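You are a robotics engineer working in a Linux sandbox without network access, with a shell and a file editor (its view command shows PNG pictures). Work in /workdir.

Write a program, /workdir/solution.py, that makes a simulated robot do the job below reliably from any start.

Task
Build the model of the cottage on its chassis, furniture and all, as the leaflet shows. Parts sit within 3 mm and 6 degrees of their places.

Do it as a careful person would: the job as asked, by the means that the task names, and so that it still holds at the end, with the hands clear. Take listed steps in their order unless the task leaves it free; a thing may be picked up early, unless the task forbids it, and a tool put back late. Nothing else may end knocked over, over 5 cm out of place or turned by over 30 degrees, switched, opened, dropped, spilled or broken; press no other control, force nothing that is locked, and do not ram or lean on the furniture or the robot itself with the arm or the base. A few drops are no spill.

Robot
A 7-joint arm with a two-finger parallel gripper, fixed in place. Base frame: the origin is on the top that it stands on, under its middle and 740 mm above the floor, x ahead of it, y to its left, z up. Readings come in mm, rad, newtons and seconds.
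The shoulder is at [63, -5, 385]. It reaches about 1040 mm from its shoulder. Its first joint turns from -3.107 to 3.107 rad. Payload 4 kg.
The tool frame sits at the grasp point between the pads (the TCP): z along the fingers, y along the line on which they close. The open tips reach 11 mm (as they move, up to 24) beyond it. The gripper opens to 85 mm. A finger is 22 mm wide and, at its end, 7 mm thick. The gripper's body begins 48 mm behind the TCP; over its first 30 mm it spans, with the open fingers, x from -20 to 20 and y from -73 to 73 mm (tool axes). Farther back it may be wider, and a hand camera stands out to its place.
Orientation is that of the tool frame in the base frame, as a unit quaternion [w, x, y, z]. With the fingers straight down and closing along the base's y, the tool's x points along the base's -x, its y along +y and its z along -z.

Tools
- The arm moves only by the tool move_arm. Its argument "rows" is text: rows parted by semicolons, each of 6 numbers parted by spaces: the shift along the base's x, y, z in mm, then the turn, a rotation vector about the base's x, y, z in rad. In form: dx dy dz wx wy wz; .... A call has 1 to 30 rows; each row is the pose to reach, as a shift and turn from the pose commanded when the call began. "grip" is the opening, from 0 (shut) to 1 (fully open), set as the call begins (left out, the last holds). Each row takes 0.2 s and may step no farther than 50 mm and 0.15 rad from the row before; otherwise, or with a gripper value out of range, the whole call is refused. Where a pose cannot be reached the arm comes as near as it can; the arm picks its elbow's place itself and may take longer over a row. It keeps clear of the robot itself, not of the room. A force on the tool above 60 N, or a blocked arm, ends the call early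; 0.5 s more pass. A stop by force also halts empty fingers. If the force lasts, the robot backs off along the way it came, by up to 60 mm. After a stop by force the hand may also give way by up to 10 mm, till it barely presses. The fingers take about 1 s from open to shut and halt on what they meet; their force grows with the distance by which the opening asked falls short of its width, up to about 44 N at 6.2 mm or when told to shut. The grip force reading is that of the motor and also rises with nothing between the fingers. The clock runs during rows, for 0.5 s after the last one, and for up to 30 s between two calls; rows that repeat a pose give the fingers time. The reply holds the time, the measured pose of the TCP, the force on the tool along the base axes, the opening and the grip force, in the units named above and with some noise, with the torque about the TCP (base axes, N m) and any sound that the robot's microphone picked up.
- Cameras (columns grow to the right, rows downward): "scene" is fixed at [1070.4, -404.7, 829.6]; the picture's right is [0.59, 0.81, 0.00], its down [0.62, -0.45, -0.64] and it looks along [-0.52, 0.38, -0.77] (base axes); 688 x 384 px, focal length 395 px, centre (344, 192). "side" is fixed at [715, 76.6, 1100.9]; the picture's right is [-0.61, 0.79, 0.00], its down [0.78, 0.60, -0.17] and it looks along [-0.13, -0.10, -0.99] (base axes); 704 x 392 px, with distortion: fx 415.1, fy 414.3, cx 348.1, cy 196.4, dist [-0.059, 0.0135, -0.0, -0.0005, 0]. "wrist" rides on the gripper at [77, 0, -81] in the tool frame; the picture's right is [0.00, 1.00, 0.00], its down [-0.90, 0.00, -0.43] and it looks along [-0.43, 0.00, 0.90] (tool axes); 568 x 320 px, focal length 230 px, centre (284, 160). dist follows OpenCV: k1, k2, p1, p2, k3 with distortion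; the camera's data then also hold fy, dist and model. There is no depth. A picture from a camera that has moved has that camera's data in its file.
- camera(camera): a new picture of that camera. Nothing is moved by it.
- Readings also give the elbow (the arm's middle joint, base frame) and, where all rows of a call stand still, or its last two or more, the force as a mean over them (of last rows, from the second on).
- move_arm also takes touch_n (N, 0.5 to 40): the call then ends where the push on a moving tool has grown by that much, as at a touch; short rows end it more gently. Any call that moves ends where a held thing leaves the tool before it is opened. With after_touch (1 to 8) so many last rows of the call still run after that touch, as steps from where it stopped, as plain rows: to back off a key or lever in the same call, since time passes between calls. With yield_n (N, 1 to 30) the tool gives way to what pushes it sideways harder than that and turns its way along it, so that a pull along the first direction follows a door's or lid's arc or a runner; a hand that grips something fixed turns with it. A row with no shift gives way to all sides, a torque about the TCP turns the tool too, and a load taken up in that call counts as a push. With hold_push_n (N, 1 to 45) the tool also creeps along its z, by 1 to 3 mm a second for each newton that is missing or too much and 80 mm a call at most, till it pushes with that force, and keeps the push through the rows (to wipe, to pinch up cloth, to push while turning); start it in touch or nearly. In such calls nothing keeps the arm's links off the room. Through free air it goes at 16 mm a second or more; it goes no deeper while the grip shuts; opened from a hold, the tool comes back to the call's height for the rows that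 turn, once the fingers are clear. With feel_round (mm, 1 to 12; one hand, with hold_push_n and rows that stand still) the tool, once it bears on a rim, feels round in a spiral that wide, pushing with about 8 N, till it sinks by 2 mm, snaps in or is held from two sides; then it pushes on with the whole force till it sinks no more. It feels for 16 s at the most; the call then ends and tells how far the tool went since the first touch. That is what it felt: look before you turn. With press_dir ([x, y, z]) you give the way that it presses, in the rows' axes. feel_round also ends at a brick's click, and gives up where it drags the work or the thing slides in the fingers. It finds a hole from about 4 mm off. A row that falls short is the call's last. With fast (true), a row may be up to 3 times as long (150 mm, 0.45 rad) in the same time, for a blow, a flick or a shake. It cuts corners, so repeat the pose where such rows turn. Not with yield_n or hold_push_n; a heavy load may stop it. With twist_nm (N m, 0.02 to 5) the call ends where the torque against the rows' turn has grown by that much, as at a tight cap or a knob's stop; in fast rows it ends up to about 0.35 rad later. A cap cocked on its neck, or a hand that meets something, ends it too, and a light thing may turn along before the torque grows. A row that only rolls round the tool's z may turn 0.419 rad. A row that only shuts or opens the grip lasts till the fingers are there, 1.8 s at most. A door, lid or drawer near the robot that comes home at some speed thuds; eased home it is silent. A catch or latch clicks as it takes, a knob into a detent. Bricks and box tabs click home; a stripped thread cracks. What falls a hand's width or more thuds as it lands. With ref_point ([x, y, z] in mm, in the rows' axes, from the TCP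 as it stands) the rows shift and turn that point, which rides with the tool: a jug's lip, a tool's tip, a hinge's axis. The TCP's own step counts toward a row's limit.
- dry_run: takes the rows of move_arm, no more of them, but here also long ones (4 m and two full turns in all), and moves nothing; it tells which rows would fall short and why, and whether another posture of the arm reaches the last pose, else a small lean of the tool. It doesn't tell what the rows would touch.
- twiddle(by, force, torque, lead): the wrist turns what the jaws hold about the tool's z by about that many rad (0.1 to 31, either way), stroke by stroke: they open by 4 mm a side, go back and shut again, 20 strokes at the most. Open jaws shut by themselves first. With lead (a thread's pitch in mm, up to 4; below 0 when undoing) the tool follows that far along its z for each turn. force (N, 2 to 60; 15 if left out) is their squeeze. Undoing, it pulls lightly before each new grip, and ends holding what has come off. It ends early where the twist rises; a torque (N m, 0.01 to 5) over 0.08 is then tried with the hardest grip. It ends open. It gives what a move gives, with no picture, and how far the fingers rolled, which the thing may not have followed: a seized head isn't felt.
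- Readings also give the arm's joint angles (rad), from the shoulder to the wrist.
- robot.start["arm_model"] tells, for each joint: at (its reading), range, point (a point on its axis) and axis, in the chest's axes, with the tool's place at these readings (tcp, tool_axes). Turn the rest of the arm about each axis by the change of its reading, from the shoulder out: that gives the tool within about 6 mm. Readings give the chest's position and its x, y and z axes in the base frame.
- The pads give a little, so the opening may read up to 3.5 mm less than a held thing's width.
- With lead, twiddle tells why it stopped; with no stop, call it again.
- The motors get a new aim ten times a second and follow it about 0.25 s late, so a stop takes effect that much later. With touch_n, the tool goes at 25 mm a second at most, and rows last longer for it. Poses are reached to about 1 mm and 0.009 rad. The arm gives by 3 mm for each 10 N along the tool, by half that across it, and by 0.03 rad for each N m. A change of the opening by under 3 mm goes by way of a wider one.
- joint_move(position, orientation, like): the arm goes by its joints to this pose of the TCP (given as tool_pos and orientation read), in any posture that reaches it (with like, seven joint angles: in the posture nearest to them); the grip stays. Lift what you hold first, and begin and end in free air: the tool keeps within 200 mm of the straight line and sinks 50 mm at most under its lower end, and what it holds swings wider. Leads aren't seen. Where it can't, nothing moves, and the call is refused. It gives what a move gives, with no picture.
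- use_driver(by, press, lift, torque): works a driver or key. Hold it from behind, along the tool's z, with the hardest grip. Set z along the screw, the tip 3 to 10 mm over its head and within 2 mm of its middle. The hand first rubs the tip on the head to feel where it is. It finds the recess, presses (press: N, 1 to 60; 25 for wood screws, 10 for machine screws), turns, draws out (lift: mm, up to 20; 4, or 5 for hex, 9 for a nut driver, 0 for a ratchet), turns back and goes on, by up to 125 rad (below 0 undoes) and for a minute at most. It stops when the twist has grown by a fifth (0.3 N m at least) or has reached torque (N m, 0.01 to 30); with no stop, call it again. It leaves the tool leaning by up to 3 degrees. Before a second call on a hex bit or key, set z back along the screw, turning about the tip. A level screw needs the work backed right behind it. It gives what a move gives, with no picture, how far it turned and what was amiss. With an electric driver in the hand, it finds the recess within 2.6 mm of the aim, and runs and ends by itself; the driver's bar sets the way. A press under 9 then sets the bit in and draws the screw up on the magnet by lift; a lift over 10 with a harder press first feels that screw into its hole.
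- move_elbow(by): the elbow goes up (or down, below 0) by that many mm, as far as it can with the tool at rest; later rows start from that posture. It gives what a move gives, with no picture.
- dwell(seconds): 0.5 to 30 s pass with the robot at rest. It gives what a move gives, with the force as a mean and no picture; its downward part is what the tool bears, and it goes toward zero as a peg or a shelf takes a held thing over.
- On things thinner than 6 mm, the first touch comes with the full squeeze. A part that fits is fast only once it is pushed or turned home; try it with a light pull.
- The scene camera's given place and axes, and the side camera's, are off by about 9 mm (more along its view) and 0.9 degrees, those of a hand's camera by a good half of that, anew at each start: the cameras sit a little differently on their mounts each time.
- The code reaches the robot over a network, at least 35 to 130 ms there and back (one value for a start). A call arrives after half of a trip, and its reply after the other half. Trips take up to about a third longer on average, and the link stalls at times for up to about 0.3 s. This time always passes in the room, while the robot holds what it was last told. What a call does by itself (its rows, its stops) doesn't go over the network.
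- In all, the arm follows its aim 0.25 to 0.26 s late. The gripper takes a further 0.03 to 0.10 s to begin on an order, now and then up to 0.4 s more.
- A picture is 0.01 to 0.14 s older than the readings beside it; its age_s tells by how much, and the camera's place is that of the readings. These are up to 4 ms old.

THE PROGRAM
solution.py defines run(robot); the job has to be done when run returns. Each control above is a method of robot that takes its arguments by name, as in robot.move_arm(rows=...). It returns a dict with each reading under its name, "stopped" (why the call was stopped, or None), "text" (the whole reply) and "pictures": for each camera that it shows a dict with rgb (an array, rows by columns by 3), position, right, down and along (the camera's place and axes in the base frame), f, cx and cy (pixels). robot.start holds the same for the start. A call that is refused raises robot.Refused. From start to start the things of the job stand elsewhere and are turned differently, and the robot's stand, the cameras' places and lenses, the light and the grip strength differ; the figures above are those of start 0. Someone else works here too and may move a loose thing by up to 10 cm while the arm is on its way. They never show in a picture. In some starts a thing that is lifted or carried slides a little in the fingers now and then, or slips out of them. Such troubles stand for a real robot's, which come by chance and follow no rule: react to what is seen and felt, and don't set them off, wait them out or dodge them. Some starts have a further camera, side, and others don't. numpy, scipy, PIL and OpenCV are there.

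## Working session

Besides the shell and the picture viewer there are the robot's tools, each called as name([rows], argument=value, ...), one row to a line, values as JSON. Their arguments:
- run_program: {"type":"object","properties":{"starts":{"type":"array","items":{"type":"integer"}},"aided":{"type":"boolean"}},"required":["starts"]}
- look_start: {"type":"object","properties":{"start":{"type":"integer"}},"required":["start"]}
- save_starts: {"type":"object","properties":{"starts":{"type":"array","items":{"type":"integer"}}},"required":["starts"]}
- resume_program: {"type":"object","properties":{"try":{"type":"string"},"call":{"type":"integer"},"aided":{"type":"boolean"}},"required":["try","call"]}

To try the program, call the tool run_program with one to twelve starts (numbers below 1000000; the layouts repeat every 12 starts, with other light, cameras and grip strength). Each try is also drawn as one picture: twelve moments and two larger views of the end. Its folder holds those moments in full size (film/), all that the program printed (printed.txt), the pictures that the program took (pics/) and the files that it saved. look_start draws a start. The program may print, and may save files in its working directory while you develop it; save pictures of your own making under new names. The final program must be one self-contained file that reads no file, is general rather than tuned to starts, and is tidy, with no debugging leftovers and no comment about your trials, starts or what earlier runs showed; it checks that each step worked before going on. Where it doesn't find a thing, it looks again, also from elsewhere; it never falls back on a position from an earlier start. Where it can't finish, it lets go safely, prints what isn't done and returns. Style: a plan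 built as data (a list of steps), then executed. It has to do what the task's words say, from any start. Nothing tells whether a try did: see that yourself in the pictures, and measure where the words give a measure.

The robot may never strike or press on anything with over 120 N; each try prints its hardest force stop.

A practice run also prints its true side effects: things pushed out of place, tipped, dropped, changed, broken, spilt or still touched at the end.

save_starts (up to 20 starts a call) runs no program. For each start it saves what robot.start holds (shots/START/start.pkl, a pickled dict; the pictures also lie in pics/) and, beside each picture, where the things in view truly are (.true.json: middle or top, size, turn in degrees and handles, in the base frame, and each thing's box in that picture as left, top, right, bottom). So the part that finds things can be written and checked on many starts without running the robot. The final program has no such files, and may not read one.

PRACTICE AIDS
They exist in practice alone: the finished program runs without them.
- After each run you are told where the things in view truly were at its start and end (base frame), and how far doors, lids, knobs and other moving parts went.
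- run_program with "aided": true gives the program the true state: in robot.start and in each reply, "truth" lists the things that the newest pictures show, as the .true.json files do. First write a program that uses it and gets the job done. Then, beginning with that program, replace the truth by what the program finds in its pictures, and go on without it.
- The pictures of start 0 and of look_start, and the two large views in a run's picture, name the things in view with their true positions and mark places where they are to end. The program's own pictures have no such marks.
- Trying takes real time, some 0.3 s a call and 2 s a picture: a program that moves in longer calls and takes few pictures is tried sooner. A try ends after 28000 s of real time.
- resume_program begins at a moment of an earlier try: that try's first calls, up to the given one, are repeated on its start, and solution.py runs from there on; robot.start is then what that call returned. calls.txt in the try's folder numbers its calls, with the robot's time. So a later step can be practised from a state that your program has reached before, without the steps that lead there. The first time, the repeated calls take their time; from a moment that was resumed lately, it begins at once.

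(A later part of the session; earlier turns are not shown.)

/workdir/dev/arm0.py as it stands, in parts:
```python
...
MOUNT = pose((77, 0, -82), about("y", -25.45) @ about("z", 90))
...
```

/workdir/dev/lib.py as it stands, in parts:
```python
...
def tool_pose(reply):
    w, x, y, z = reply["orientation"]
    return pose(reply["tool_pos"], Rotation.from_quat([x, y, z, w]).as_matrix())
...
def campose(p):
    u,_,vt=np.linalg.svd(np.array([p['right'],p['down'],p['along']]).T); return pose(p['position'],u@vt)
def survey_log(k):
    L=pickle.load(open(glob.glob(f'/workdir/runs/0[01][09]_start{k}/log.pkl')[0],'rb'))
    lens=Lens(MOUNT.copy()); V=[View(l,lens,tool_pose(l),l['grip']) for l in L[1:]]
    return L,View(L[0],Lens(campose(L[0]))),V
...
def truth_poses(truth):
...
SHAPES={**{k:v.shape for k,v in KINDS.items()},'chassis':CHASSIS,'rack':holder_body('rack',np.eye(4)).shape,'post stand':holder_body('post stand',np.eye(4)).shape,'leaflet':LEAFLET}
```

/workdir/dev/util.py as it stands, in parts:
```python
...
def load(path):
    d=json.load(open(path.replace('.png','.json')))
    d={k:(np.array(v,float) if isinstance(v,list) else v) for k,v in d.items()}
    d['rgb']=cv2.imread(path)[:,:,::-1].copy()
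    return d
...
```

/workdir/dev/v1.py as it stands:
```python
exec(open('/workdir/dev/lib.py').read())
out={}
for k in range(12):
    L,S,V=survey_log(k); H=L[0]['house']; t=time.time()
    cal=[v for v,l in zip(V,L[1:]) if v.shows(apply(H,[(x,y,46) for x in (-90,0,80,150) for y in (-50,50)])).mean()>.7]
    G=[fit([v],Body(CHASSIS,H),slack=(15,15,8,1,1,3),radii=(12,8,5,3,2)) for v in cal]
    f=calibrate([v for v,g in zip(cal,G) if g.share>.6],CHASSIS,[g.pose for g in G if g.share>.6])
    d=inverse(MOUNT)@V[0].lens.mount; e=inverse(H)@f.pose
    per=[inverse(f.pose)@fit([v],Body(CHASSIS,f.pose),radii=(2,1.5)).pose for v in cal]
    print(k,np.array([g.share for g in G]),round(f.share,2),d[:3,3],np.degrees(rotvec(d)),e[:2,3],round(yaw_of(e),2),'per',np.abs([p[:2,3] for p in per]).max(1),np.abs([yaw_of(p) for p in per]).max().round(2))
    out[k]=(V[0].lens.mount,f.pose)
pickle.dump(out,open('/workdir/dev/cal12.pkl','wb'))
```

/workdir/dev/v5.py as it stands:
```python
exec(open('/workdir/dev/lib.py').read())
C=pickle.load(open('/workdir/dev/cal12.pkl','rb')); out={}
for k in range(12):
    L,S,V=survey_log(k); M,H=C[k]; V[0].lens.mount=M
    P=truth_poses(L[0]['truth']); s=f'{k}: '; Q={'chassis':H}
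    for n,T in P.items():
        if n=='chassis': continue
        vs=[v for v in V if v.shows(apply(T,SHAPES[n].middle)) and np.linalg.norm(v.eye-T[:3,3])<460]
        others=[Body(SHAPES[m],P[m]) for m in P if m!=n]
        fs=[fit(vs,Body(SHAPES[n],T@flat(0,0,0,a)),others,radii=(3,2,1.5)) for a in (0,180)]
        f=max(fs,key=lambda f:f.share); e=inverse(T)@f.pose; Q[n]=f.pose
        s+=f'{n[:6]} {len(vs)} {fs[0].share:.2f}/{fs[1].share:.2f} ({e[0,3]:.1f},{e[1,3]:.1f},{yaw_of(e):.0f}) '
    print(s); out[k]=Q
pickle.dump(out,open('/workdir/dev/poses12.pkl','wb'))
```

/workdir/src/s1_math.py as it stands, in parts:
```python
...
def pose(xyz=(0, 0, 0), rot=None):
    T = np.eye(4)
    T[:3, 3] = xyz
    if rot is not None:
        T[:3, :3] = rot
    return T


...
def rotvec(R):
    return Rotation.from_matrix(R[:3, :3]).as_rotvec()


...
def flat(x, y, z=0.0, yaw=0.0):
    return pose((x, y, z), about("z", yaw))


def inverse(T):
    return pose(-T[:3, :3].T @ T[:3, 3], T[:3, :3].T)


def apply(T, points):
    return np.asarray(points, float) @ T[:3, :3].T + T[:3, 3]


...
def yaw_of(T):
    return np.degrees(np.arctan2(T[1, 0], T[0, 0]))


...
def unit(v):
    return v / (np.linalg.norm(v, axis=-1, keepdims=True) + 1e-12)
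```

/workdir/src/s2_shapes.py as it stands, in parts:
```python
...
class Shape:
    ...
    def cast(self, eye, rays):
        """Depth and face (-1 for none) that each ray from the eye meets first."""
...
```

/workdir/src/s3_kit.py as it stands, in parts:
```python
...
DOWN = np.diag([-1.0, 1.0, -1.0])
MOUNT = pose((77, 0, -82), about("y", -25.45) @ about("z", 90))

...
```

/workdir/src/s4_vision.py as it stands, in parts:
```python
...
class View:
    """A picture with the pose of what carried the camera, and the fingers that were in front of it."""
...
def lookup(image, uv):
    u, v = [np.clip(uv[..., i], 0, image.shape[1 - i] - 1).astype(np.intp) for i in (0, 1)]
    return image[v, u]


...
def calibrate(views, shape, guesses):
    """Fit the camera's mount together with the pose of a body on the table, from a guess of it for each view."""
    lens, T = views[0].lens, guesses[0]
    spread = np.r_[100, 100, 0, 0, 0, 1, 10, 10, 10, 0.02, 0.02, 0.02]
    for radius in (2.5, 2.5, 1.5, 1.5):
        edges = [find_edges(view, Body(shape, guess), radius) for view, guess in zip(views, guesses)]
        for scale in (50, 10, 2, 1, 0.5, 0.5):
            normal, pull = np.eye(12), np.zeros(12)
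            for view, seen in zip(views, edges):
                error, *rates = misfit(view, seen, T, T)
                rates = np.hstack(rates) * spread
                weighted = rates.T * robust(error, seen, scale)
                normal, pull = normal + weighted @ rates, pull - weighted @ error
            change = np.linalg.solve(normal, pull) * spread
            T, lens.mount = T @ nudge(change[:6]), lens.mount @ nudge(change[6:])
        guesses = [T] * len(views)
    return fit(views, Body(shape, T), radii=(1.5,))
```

View /tmp/a.png

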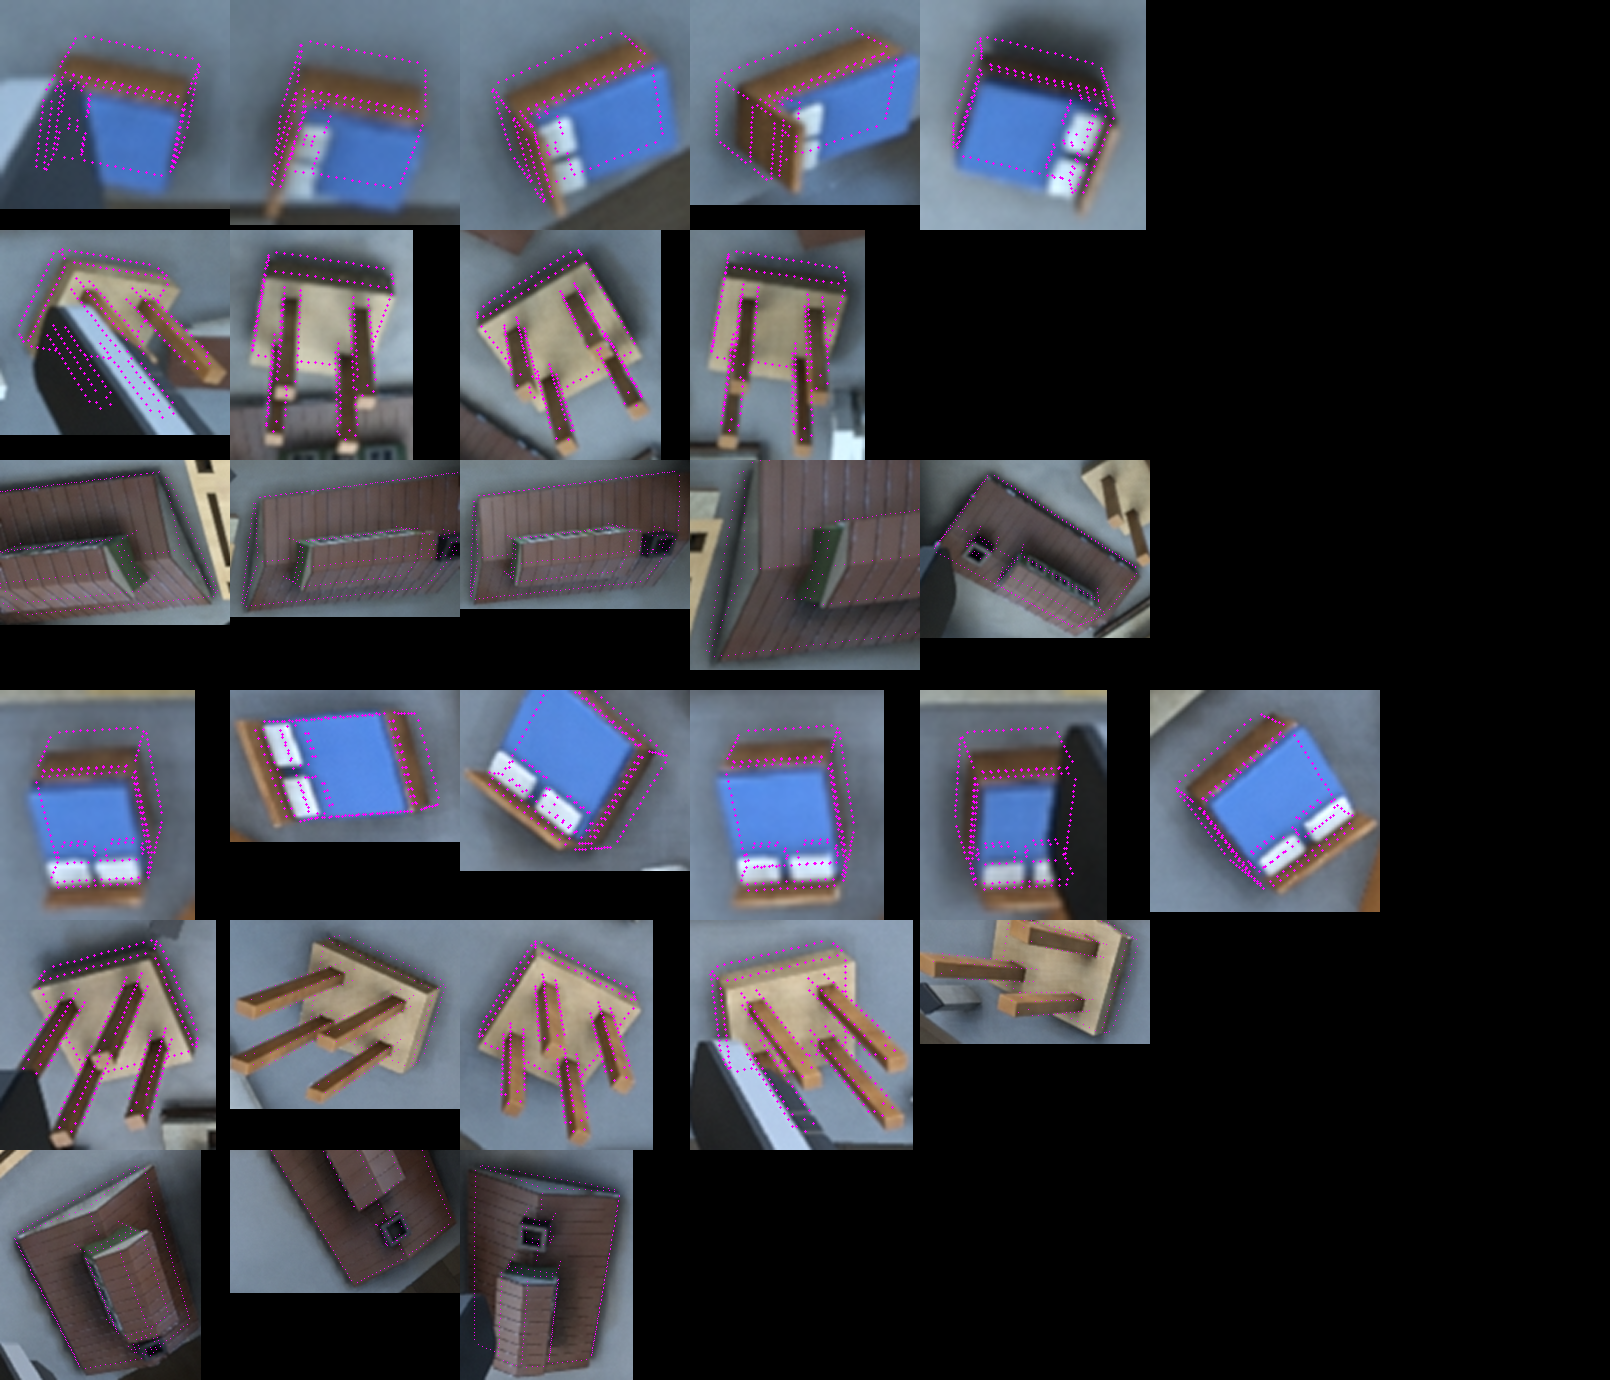

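```bash
cd /workdir; python - <<'E'
s=open('src/s4_vision.py').read()
s=s.replace("lens, T = views[0].lens, guesses[0]\n","lens, T = views[0].lens, flat(*guesses[0][:2, 3], 0, yaw_of(guesses[0]))\n")
open('src/s4_vision.py','w').write(s)
E
python dev/v1.py; python dev/v5.py;  python dev/v3.py
```

```text
0 [0.89 0.94 0.92 0.91 0.8  0.94 0.86] 0.88 [-4.79 -0.67 12.78] [-0.17 -0.19 -0.06] [ 0.51 -0.41] -0.22 per [0.04 0.05 0.14 0.16 0.29 0.12 0.11] 0.06
1 [0.91 0.94 0.93 0.93 0.95 0.88 0.97] 0.92 [ 1.49 -3.98  3.01] [-0.28  0.32  0.5 ] [ 0.05 -0.3 ] 0.08 per [0.25 0.29 0.2  0.13 0.15 0.12 0.11] 0.03
2 [0.87 0.93 0.93 0.91 0.72 0.94 0.85 0.86 0.93] 0.89 [ 3.59 -4.19 -4.8 ] [-0.04  0.15  0.92] [ 0.02 -0.17] 0.2 per [0.09 0.32 0.1  0.19 0.85 0.11 0.64 0.15 0.12] 0.17
3 [0.95 0.93 0.92 0.92 0.88 0.75 0.87 0.95] 0.89 [ 2.29 -1.23  9.08] [-0.21  0.16 -0.33] [ 0.05 -0.09] 0.06 per [0.05 0.29 0.21 0.11 0.57 1.72 0.22 0.13] 0.14
4 [0.92 0.93 0.94 0.94 0.91 0.93 0.88 0.91] 0.91 [-2.89 -2.23  4.24] [ 0.22 -0.14 -0.07] [-0.44 -0.58] -0.23 per [0.22 0.   0.13 0.18 0.27 0.02 0.09 0.33] 0.2
5 [0.95 0.93 0.92 0.94 0.94 0.95 0.87] 0.92 [ 0.07  2.39 -3.65] [0.22 0.35 0.36] [-0.19 -0.5 ] 0.25 per [0.2  0.12 0.12 0.21 0.22 0.09 0.14] 0.05
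6 [0.92 0.94 0.94 0.92 0.95 0.89 0.97] 0.91 [ 2.45 -2.3  -7.19] [-0.37  0.06  0.19] [-0.36 -0.25] 0.04 per [0.27 0.34 0.07 0.16 0.34 0.14 0.22] 0.05
7 [0.94 0.93 0.92 0.94 0.9  0.83 0.86 0.94 0.92] 0.9 [-2.24  0.31  8.61] [-0.02 -0.29 -0.16] [ 0.22 -0.13] -0.54 per [0.2  0.23 0.06 0.08 0.36 0.35 0.36 0.1  0.12] 0.05
8 [0.95 0.94 0.92 0.93 0.89 0.88 0.88 0.95 0.94] 0.91 [1.47 3.68 7.49] [-0.18  0.27 -0.46] [-0.18 -0.13] 0.31 per [0.16 0.18 0.17 0.1  0.26 0.44 0.05 0.08 0.09] 0.08
9 [0.9  0.94 0.93 0.92 0.85 0.97 0.95 0.88] 0.91 [ 3.91 -4.75  8.89] [0.05 0.16 0.83] [ 0.19 -0.04] -0.05 per [0.43 0.08 0.04 0.08 0.35 0.08 0.2  0.11] 0.07
10 [0.95 0.93 0.92 0.92 0.42 0.89 0.95] 0.92 [-4.06  0.12  1.44] [-0.93  0.35  0.3 ] [ 0.42 -0.32] -0.11 per [0.07 0.16 0.04 0.09 1.3  0.2  0.03] 0.13
11 [0.95 0.93 0.95 0.91 0.88 0.97 0.95 0.88] 0.93 [ -4.07  -0.56 -11.95] [0.54 0.07 0.05] [-0.03 -0.44] 0.0 per [0.12 0.11 0.1  0.13 0.33 0.15 0.06 0.02] 0.12
0: rack 4 0.58/0.20 (-0.4,0.5,-0) window 4 0.55/0.37 (0.6,-0.5,1) bed 4 0.64/0.48 (-0.8,-0.0,0) kitche 5 0.46/0.23 (-1.2,-0.8,0) sofa 7 0.70/0.42 (-0.3,0.6,1) main r 4 0.45/0.36 (0.1,-0.0,0) post s 5 0.74/0.74 (-0.0,0.0,-179) 
1: rack 5 0.68/0.24 (-0.1,-0.2,0) window 6 0.66/0.41 (-0.5,-0.5,0) bed 2 0.71/0.66 (-0.5,0.3,0) kitche 3 0.58/0.38 (-0.6,-1.3,-0) sofa 4 0.69/0.45 (-0.2,-0.0,0) main r 2 0.54/0.45 (-0.0,0.7,-1) post s 4 0.79/0.79 (-0.2,0.2,180) 
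2: rack 4 0.69/0.26 (0.0,0.0,0) window 4 0.47/0.35 (0.3,-0.1,1) bed 4 0.62/0.46 (-0.1,0.7,0) kitche 4 0.48/0.24 (-0.2,-0.4,-1) sofa 7 0.71/0.43 (-0.1,-0.6,-1) main r 5 0.55/0.45 (-1.0,-0.1,-0) post s 2 0.71/0.71 (-0.2,0.5,0) 
3: rack 3 0.71/0.29 (0.5,-0.2,0) window 6 0.59/0.39 (0.6,-0.8,-0) bed 4 0.66/0.48 (-0.2,-0.7,1) kitche 6 0.56/0.28 (-1.5,0.1,0) sofa 3 0.66/0.45 (0.3,-0.4,1) main r 5 0.60/0.52 (-0.1,0.7,0) post s 6 0.81/0.81 (-0.2,0.3,0) 
4: rack 2 0.79/0.27 (-0.4,0.5,-0) window 8 0.66/0.47 (-0.1,-0.6,-1) bed 6 0.71/0.50 (0.1,0.6,0) kitche 5 0.55/0.30 (-0.6,0.1,-0) sofa 7 0.76/0.51 (0.6,0.2,0) main r 3 0.65/0.51 (0.1,0.5,0) post s 2 0.86/0.86 (-0.5,0.1,-1) 
5: rack 3 0.73/0.37 (-0.4,0.2,0) window 7 0.69/0.39 (-0.4,-0.1,-0) bed 5 0.74/0.48 (0.3,-0.9,1) kitche 8 0.58/0.34 (-0.8,-0.7,0) sofa 1 0.76/0.42 (-0.2,-0.2,0) main r 3 0.67/0.54 (0.3,0.3,0) post s 3 0.83/0.83 (0.3,0.2,179) 
6: rack 2 0.71/0.28 (-0.6,-0.1,-0) window 4 0.63/0.43 (-0.2,-0.2,0) bed 4 0.66/0.44 (0.3,-0.8,-0) kitche 5 0.58/0.36 (-1.1,-0.7,-0) sofa 6 0.64/0.46 (0.5,-0.5,-1) main r 4 0.71/0.58 (-0.4,0.9,-0) post s 5 0.76/0.76 (0.2,0.0,-180) 
7: rack 4 0.72/0.30 (0.1,0.7,0) window 3 0.65/0.38 (-0.5,-0.1,-0) bed 4 0.67/0.42 (0.2,0.1,-0) kitche 8 0.63/0.38 (-1.5,-0.9,0) sofa 7 0.67/0.45 (0.6,-0.1,1) main r 4 0.71/0.58 (0.2,0.3,-0) post s 6 0.77/0.77 (-0.3,0.0,180) 
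8: rack 3 0.78/0.30 (0.3,-0.1,0) window 8 0.70/0.45 (-0.4,-0.4,1) bed 6 0.66/0.49 (-0.0,0.2,0) kitche 3 0.61/0.32 (0.2,0.1,-1) sofa 6 0.76/0.48 (-0.2,-0.1,1) main r 3 0.75/0.64 (-0.0,0.5,-0) post s 4 0.83/0.83 (-0.1,-0.2,180) 
9: rack 5 0.66/0.27 (-0.7,-0.3,-0) window 8 0.56/0.38 (0.5,-0.2,-0) bed 6 0.72/0.48 (0.6,0.4,0) kitche 3 0.56/0.36 (0.2,-1.2,0) sofa 6 0.72/0.50 (-0.5,-0.4,1) main r 3 0.63/0.50 (-0.2,0.6,-0) post s 5 0.79/0.79 (-0.0,-0.0,-0) 
10: rack 3 0.79/0.26 (-0.4,-0.4,0) window 3 0.65/0.34 (0.9,-0.6,0) bed 2 0.67/0.53 (0.2,-0.6,-0) kitche 4 0.50/0.32 (-0.2,-0.3,-0) sofa 5 0.67/0.48 (-1.0,-0.4,0) main r 4 0.66/0.55 (-0.7,0.3,-0) post s 4 0.80/0.80 (-0.4,-0.1,-179) 
11: rack 4 0.71/0.24 (0.1,0.1,-0) window 5 0.64/0.31 (0.3,-0.0,0) bed 6 0.70/0.42 (0.6,-0.2,-0) kitche 7 0.54/0.35 (-0.8,0.5,-0) sofa 3 0.74/0.45 (-0.4,0.0,0) main r 5 0.68/0.55 (-0.4,0.3,0) post s 3 0.77/0.77 (0.3,-0.2,-0) 
0 7 tool 0.141 cam 0.138 fz 0.133 [53.37  0.23] all 0.133 [57.95  0.04  0.16 -0.09  0.27] perview 0.125 base 0.150 [-0.01  0.14 -0.45  0.01]
1 7 tool 0.130 cam 0.120 fz 0.132 [36.19 -0.22] all 0.122 [42.18 -0.13 -1.06  0.86 -0.26] perview 0.100 base 0.137 [-0.04  0.15 -0.26 -0.02]
2 7 tool 0.129 cam 0.131 fz 0.129 [0.56 0.11] all 0.125 [ 0.66  0.23  0.47  0.28 -0.12] perview 0.107 base 0.139 [-0.02  0.02 -0.33  0.02]
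3 6 tool 0.145 cam 0.121 fz 0.132 [71.44  0.33] all 0.129 [66.42 -0.03 -0.55 -0.91 -0.13] perview 0.110 base 0.152 [-0.11  0.16 -0.39 -0.04]
4 7 tool 0.133 cam 0.121 fz 0.131 [18.03 -0.44] all 0.126 [20.44 -0.26  0.44  0.54  0.04] perview 0.113 base 0.140 [ 0.14  0.2  -0.24 -0.01]
5 6 tool 0.130 cam 0.132 fz 0.127 [-61.45  -0.27] all 0.122 [-54.96  -0.22  -0.21   0.3   -0.23] perview 0.112 base 0.136 [ 0.08  0.18 -0.26  0.  ]
6 6 tool 0.136 cam 0.113 fz 0.139 [-33.65  -0.44] all 0.125 [-40.6    0.06   0.61   1.51   0.29] perview 0.103 base 0.141 [ 0.1   0.08 -0.28  0.01]
7 6 tool 0.142 cam 0.145 fz 0.139 [61.43 -0.02] all 0.130 [63.1  -0.23  0.49 -0.64 -0.09] perview 0.115 base 0.152 [-0.22  0.15 -0.46  0.01]
8 6 tool 0.141 cam 0.129 fz 0.141 [30.25  0.18] all 0.133 [45.56 -0.08 -0.74 -0.98 -0.12] perview 0.117 base 0.148 [-0.13  0.14 -0.31 -0.03]
9 6 tool 0.127 cam 0.126 fz 0.115 [54.41 -0.01] all 0.113 [55.43 -0.04  0.03 -0.14 -0.01] perview 0.104 base 0.130 [ 0.05  0.07 -0.35  0.  ]
10 6 tool 0.135 cam 0.130 fz 0.132 [27.07  0.01] all 0.131 [31.02 -0.25 -0.09 -0.73  0.01] perview 0.113 base 0.141 [-0.04  0.21 -0.27  0.01]
11 7 tool 0.116 cam 0.129 fz 0.116 [10.47  0.02] all 0.116 [10.6   0.12  0.27  0.26  0.16] perview 0.104 base 0.120 [ 0.05  0.07 -0.3   0.02]
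```

```bash
cd /workdir; cat > dev/v7.py <<'E'
exec(open('/workdir/dev/lib.py').read())
for k in (6,11,3):
    L,S,V=survey_log(k)
    for l in L[1:9]:
        D=inverse(tool_pose(l))@campose(l); b=campose(l)[:3,3]-(tool_pose(l)@MOUNT)[:3,3]
        print(k,D[:3,3],1000*rotvec(D@inverse(MOUNT)),'base',b,l['age_s'])
E
python dev/v7.py
```

```text
6 [ 76.38  -0.25 -82.23] [-0.24 -0.22  0.4 ] base [0.56 0.37 0.24] 0.031
6 [ 76.88  -0.72 -81.6 ] [-0.79 -0.66  0.1 ] base [ 0.3   0.66 -0.4 ] 0.035
6 [ 77.61   0.04 -82.07] [-0.35 -0.61  0.14] base [0.38 0.48 0.07] 0.047
6 [ 76.73   0.71 -81.85] [ 0.   -1.4   0.63] base [ 0.62  0.44 -0.15] 0.025
6 [ 77.12   0.15 -82.11] [0.5  1.16 2.19] base [0.21 0.04 0.07] 0.024
6 [ 77.3   -0.4  -81.67] [-1.13 -0.68  1.29] base [ 0.22  0.45 -0.33] 0.038
6 [ 76.78  -0.88 -81.72] [ 1.02 -1.1   0.6 ] base [ 0.82  0.38 -0.28] 0.053
6 [ 76.47  -0.15 -81.78] [ 1.98 -1.02 -0.29] base [ 0.42  0.36 -0.22] 0.038
11 [ 77.3   0.4 -81. ] [-0.43 -0.63 -0.61] base [-0.3  0.4 -1. ] 0.095
11 [ 76.24   0.63 -81.08] [-0.14 -1.25  0.91] base [-0.63  0.75 -0.93] 0.101
11 [ 76.06   0.01 -80.95] [ 1.02 -0.98 -0.64] base [-0.94 -0.01 -1.05] 0.084
11 [ 76.68  -0.7  -80.81] [-0.29 -1.23 -0.38] base [-0.7  -0.32 -1.19] 0.11
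11 [ 75.86  -0.3  -80.95] [-0.38 -0.62 -0.66] base [-1.14  0.3  -1.05] 0.116
11 [ 75.74   0.11 -81.26] [-0.38 -1.86 -0.6 ] base [-0.97  0.81 -0.74] 0.102
11 [ 76.74   0.67 -81.02] [-1.28 -1.09 -2.73] base [-0.29  0.66 -0.98] 0.096
11 [ 76.67   0.32 -81.02] [-1.07 -1.39 -2.86] base [ 0.01  0.46 -0.98] 0.1
3 [ 77.4   0.6 -82.3] [ 0.35 -0.63  0.09] base [-0.4  0.6  0.3] 0.051
3 [ 75.92   0.7  -81.89] [-0.04  0.82 -0.33] base [-0.7   1.08 -0.11] 0.045
3 [ 76.33  -0.84 -82.05] [ 0.61 -0.06 -0.89] base [-0.66  0.84  0.05] 0.03
3 [ 77.62  -0.46 -82.09] [-1.16 -0.17 -0.83] base [-0.46  0.62  0.09] 0.037
3 [ 77.08  -0.7  -82.04] [-0.34 -1.33 -1.25] base [-0.7   0.08  0.01] 0.03
3 [ 77.37  -0.52 -82.32] [ 0.23  0.09 -0.61] base [-0.52  0.37  0.32] 0.045
3 [ 77.14  -0.65 -82.16] [-1.74 -0.08 -0.15] base [-0.65  0.18  0.11] 0.034
3 [ 77.38  -0.48 -81.81] [-0.6  -0.78 -0.88] base [-0.48  0.38 -0.19] 0.038
```

```bash
cd /workdir; cat > dev/v8.py <<'E'
exec(open('/workdir/dev/lib.py').read())
Q=pickle.load(open('/workdir/dev/poses12.pkl','rb'))
for k in range(12):
    L,S,V=survey_log(k); P=truth_poses(L[0]['truth'])
    b=np.mean([campose(l)[:3,3]-(tool_pose(l)@MOUNT)[:3,3] for l in L[1:]],0)
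    e=np.mean([Q[k][n][:2,3]-P[n][:2,3] for n in ('chassis','rack','post stand','bed','sofa','window')],0)
    print(k,'cam-tool',b,'fit(tool)-truth',e)
E
python dev/v8.py
```

```text
0 cam-tool [-0.05 -0.75 -0.07] fit(tool)-truth [ 0.13 -0.34]
1 cam-tool [-0.48 -0.43 -0.1 ] fit(tool)-truth [ 0.03 -0.14]
2 cam-tool [ 0.88 -0.07 -0.03] fit(tool)-truth [-0.11 -0.17]
3 cam-tool [-0.53  0.54 -0.  ] fit(tool)-truth [-0.36  0.14]
4 cam-tool [-0.56  0.18 -0.18] fit(tool)-truth [-0.03 -0.45]
5 cam-tool [ 0.07  0.59 -0.1 ] fit(tool)-truth [-0.05  0.02]
6 cam-tool [ 0.46  0.43 -0.16] fit(tool)-truth [-0.13 -0.1 ]
7 cam-tool [-0.44 -0.71 -0.02] fit(tool)-truth [-0.09 -0.24]
8 cam-tool [-0.43  0.42 -0.18] fit(tool)-truth [-0.08 -0.03]
9 cam-tool [ 0.79  0.26 -0.01] fit(tool)-truth [-0.12 -0.26]
10 cam-tool [-0.24  0.53 -0.16] fit(tool)-truth [-0.18  0.24]
11 cam-tool [-0.45  0.27 -0.97] fit(tool)-truth [-0.02  0.09]
```

```bash
cd /workdir; sed -i 's/about("y", -25.45)/about("y", -25.5)/' src/s3_kit.py; python - <<'E'
s=open('dev/lib.py').read()
s=s.replace("View(l,lens,tool_pose(l),l['grip'])","View(l,lens,pose(l['tool_pos'],campose(l)[:3,:3]@MOUNT[:3,:3].T),l['grip'])")
open('dev/lib.py','w').write(s)
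E
python dev/v1.py | cut -c1-200 | awk '{print}' | sed 's/\[[^]]*\]//' ; python dev/v5.py >/dev/null
cat > dev/v9.py <<'E'
exec(open('/workdir/dev/lib.py').read())
C=pickle.load(open('/workdir/dev/cal12.pkl','rb')); Q=pickle.load(open('/workdir/dev/poses12.pkl','rb'))
def tone(rgb):
    l=np.log(rgb+.003); return np.stack([l[...,0]-l[...,1],l[...,2]-l[...,1],l[...,1]],-1)
from collections import defaultdict
D=defaultdict(list)
for k in range(12):
    L,S,V=survey_log(k); V[0].lens.mount=C[k][0]; deck=[]; tab=[]; loc=defaultdict(list)
    for v in V:
        t=tone(v.light); uv=np.stack(np.meshgrid(np.arange(2,566,2),np.arange(2,318,2)),-1).reshape(-1,2)+.5; uv=uv[lookup(v.free,uv)>0]
        best=np.full(len(uv),460.); paint=np.full(len(uv),'none',dtype='U20'); 
        def rays(uv): return unit(np.c_[(uv-v.centre)/v.focal,np.ones(len(uv))])@v.pose[:3,:3].T
        R=rays(uv)
        for n,T in Q[k].items():
            sh=SHAPES[n]; e=apply(inverse(T),v.eye); near=np.flatnonzero(np.linalg.norm(np.cross(R,apply(T,sh.middle)-v.eye),axis=1)<sh.radius)
            d,f=sh.cast(e,R[near]@T[:3,:3]); p=sh.paints[f].astype('U20')
            for o in ((1.2,0),(-1.2,0),(0,1.2),(0,-1.2)): p[sh.paints[sh.cast(e,rays(uv[near]+o)@T[:3,:3])[1]]!=sh.paints[f]]='none'
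            p=np.where((p=='wood')&(n=='chassis'),'deck',p); w=d<best[near]; best[near[w]]=d[w]; paint[near[w]]=p[w]
        G=apply(inverse(Q[k]['chassis']),v.eye-R*(v.eye[2]/R[:,2])[:,None]); 
        paint[(best==460)&(np.abs(G[:,0])<300)&(G[:,1]>-230)&(G[:,1]<100)&(R[:,2]<-.5)]='table'
        for p in set(paint)-{'none'}: loc[p].append(lookup(t,uv[paint==p]))
        if (paint=='deck').sum()>200: deck.append(np.median(lookup(t,uv[paint=='deck']),0))
        if (paint=='table').sum()>200: tab.append(np.median(lookup(t,uv[paint=='table']),0))
    w=np.median(deck,0); print(k,'deck',w,np.std(deck,0),'table',np.median(tab,0),np.std(tab,0),'rel',np.median(tab,0)-w)
    for p in loc: D[p].append(np.vstack(loc[p])-w)
for p in D:
    a=np.vstack(D[p]); q=np.percentile(a,[10,50,90],axis=0); print(f'{p:8s}',len(a),'med',q[1],'lo',q[0],'hi',q[2],'sd of start medians',np.std([np.median(x,0) for x in D[p]],0))
pickle.dump(dict(D),open('/tmp/paints.pkl','wb'))
E
python dev/v9.py
```

```text
0  0.89 [-5.21 -0.62 12.64] [-0.13 -0.08 -0.14] [ 0.31 -0.22] -0.19 per [0.25 0.08 0.01 0.07 0.18 0.14 0.01] 0.04
1  0.93 [ 1.64 -3.95  3.01] [-0.22  0.3   0.39] [ 0.08 -0.52] 0.16 per [0.11 0.03 0.02 0.09 0.14 0.07 0.11] 0.02
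2  0.9 [ 3.88 -4.51 -4.77] [-0.07  0.09  0.87] [ 0.48 -0.09] 0.26 per [0.06 0.13 0.03 0.05 0.56 0.03 0.12 0.17 0.01] 0.33
3  0.9 [ 2.15 -1.44  9.16] [-0.22  0.18 -0.3 ] [ 0.02 -0.24] 0.06 per [0.11 0.15 0.07 0.05 0.26 1.31 0.19 0.13] 0.1
4  0.92 [-2.84 -2.32  4.36] [ 0.26 -0.16  0.02] [-0.34 -0.71] -0.24 per [0.24 0.07 0.05 0.11 0.32 0.06 0.04 0.07] 0.07
5  0.92 [ 0.34  1.95 -3.62] [0.18 0.28 0.47] [-0.28 -0.56] 0.21 per [0.13 0.07 0.09 0.12 0.22 0.06 0.1 ] 0.06
6  0.93 [ 2.12 -2.41 -7.31] [-0.35  0.13  0.23] [-0.5  -0.22] -0.0 per [0.07 0.23 0.03 0.18 0.15 0.09 0.16] 0.04
7  0.91 [-2.75  0.61  8.68] [ 0.09 -0.2  -0.23] [ 0.09 -0.14] -0.49 per [0.09 0.08 0.04 0.03 0.22 0.65 0.19 0.23 0.21] 0.09
8  0.92 [1.14 3.81 7.52] [-0.11  0.31 -0.39] [-0.21  0.05] 0.33 per [0.12 0.11 0.09 0.11 0.06 0.08 0.04 0.05 0.1 ] 0.05
9  0.92 [ 4.28 -4.66  8.83] [0.1  0.05 0.98] [ 0.48 -0.15] -0.04 per [0.02 0.08 0.06 0.04 0.49 0.1  0.05 0.1 ] 0.17
10  0.92 [-3.78 -0.11  1.52] [-0.95  0.32  0.21] [ 0.71 -0.29] -0.13 per [0.16 0.07 0.04 0.04 0.8  0.13 0.02] 0.04
11  0.93 [ -3.96  -0.58 -12.04] [0.59 0.04 0.13] [ 0.02 -0.38] -0.04 per [0.04 0.09 0.14 0.2  0.14 0.02 0.09 0.05] 0.05
0 deck [ 0.12 -0.42 -0.64] [0.02 0.05 0.16] table [-0.32  0.22 -1.49] [0.03 0.03 0.15] rel [-0.44  0.64 -0.84]
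1 deck [ 0.29 -0.45 -0.68] [0.03 0.05 0.11] table [-0.14  0.19 -1.51] [0.05 0.06 0.16] rel [-0.43  0.64 -0.83]
2 deck [ 0.32 -0.5  -0.87] [0.02 0.05 0.17] table [-0.12  0.14 -1.61] [0.1  0.08 0.25] rel [-0.44  0.64 -0.73]
3 deck [ 0.37 -0.54 -0.63] [0.03 0.04 0.11] table [-0.06  0.09 -1.34] [0.08 0.08 0.18] rel [-0.43  0.63 -0.71]
4 deck [ 0.21 -0.44 -0.77] [0.02 0.05 0.16] table [-0.21  0.19 -1.56] [0.03 0.03 0.16] rel [-0.42  0.63 -0.79]
5 deck [ 0.28 -0.49 -0.96] [0.02 0.04 0.1 ] table [-0.15  0.15 -1.7 ] [0.03 0.03 0.16] rel [-0.43  0.64 -0.74]
6 deck [ 0.33 -0.53 -0.75] [0.01 0.03 0.09] table [-0.1   0.11 -1.5 ] [0.04 0.04 0.11] rel [-0.43  0.64 -0.76]
7 deck [ 0.32 -0.48 -0.6 ] [0.03 0.05 0.14] table [-0.09  0.13 -1.38] [0.03 0.03 0.15] rel [-0.41  0.61 -0.78]
8 deck [ 0.49 -0.59 -0.65] [0.04 0.05 0.12] table [ 0.08  0.03 -1.39] [0.03 0.04 0.14] rel [-0.41  0.62 -0.73]
9 deck [ 0.2  -0.4  -0.65] [0.02 0.05 0.09] table [-0.23  0.22 -1.36] [0.03 0.03 0.11] rel [-0.43  0.62 -0.71]
10 deck [ 0.28 -0.49 -0.59] [0.03 0.06 0.16] table [-0.14  0.13 -1.36] [0.03 0.03 0.19] rel [-0.42  0.62 -0.76]
11 deck [ 0.19 -0.38 -0.51] [0.02 0.05 0.11] table [-0.25  0.27 -1.28] [0.03 0.03 0.13] rel [-0.44  0.64 -0.77]
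deck     284808 med [-0.    0.   -0.01] lo [-0.04 -0.06 -0.21] hi [0.04 0.07 0.17] sd of start medians [0.   0.01 0.03]
glazing  3781 med [-0.46  0.64 -1.17] lo [-0.83  0.53 -2.97] hi [-0.36  0.97  0.15] sd of start medians [0.09 0.08 0.64]
table    1038281 med [-0.43  0.63 -0.78] lo [-0.5   0.46 -1.61] hi [-0.29  0.69 -0.45] sd of start medians [0.01 0.01 0.03]
white    27300 med [-0.39  0.55 -0.15] lo [-0.49  0.41 -1.45] hi [-0.3   0.65  0.62] sd of start medians [0.03 0.04 0.3 ]
lime     26291 med [-0.79  0.09 -0.42] lo [-0.87  0.02 -0.97] hi [-0.71  0.14 -0.16] sd of start medians [0.01 0.02 0.09]
counter  10563 med [ 0.01 -0.04 -1.7 ] lo [-0.41 -0.21 -2.  ] hi [ 0.1   0.59 -0.32] sd of start medians [0.03 0.04 0.12]
green    37204 med [-0.65 -0.05 -2.26] lo [-0.85 -0.28 -3.21] hi [-0.3   0.37 -1.74] sd of start medians [0.07 0.09 0.09]
wood     230031 med [ 0.   -0.05 -1.14] lo [-0.08 -0.22 -2.24] hi [ 0.12  0.08 -0.3 ] sd of start medians [0.01 0.01 0.13]
gravel   208941 med [-0.24  0.28 -0.51] lo [-0.32  0.01 -2.06] hi [-0.09  0.37 -0.08] sd of start medians [0.01 0.01 0.04]
hole     90760 med [-0.15  0.36 -2.99] lo [-0.36 -0.3  -4.35] hi [ 0.26  0.6  -1.96] sd of start medians [0.03 0.04 0.1 ]
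other    26365 med [-0.32  0.26 -1.98] lo [-0.67 -0.4  -3.33] hi [ 0.42  0.53 -0.67] sd of start medians [0.03 0.05 0.16]
brown    28378 med [ 0.37 -0.3  -1.75] lo [ 0.17 -0.56 -2.55] hi [ 0.55  0.05 -0.77] sd of start medians [0.02 0.03 0.12]
orange   13847 med [ 0.58 -0.76 -1.32] lo [ 0.43 -1.02 -2.47] hi [ 0.75 -0.49 -0.53] sd of start medians [0.03 0.03 0.18]
tile     148639 med [ 0.2   0.39 -2.04] lo [ 0.01  0.23 -3.01] hi [ 0.37  0.54 -1.34] sd of start medians [0.05 0.05 0.22]
blue     9663 med [-1.21  1.48 -0.83] lo [-1.27  1.43 -1.15] hi [-1.1   1.54 -0.62] sd of start medians [0.02 0.03 0.14]
dark     1773 med [-0.34  0.63 -3.33] lo [-0.47  0.52 -4.6 ] hi [-0.17  0.77 -1.89] sd of start medians [0.04 0.05 0.52]
beige    54242 med [-0.18  0.19 -0.29] lo [-0.23  0.07 -1.07] hi [-0.08  0.25  0.04] sd of start medians [0.03 0.04 0.15]
cream    12880 med [-0.18  0.2  -0.5 ] lo [-0.35  0.07 -1.31] hi [-0.09  0.48  0.16] sd of start medians [0.03 0.03 0.29]
```

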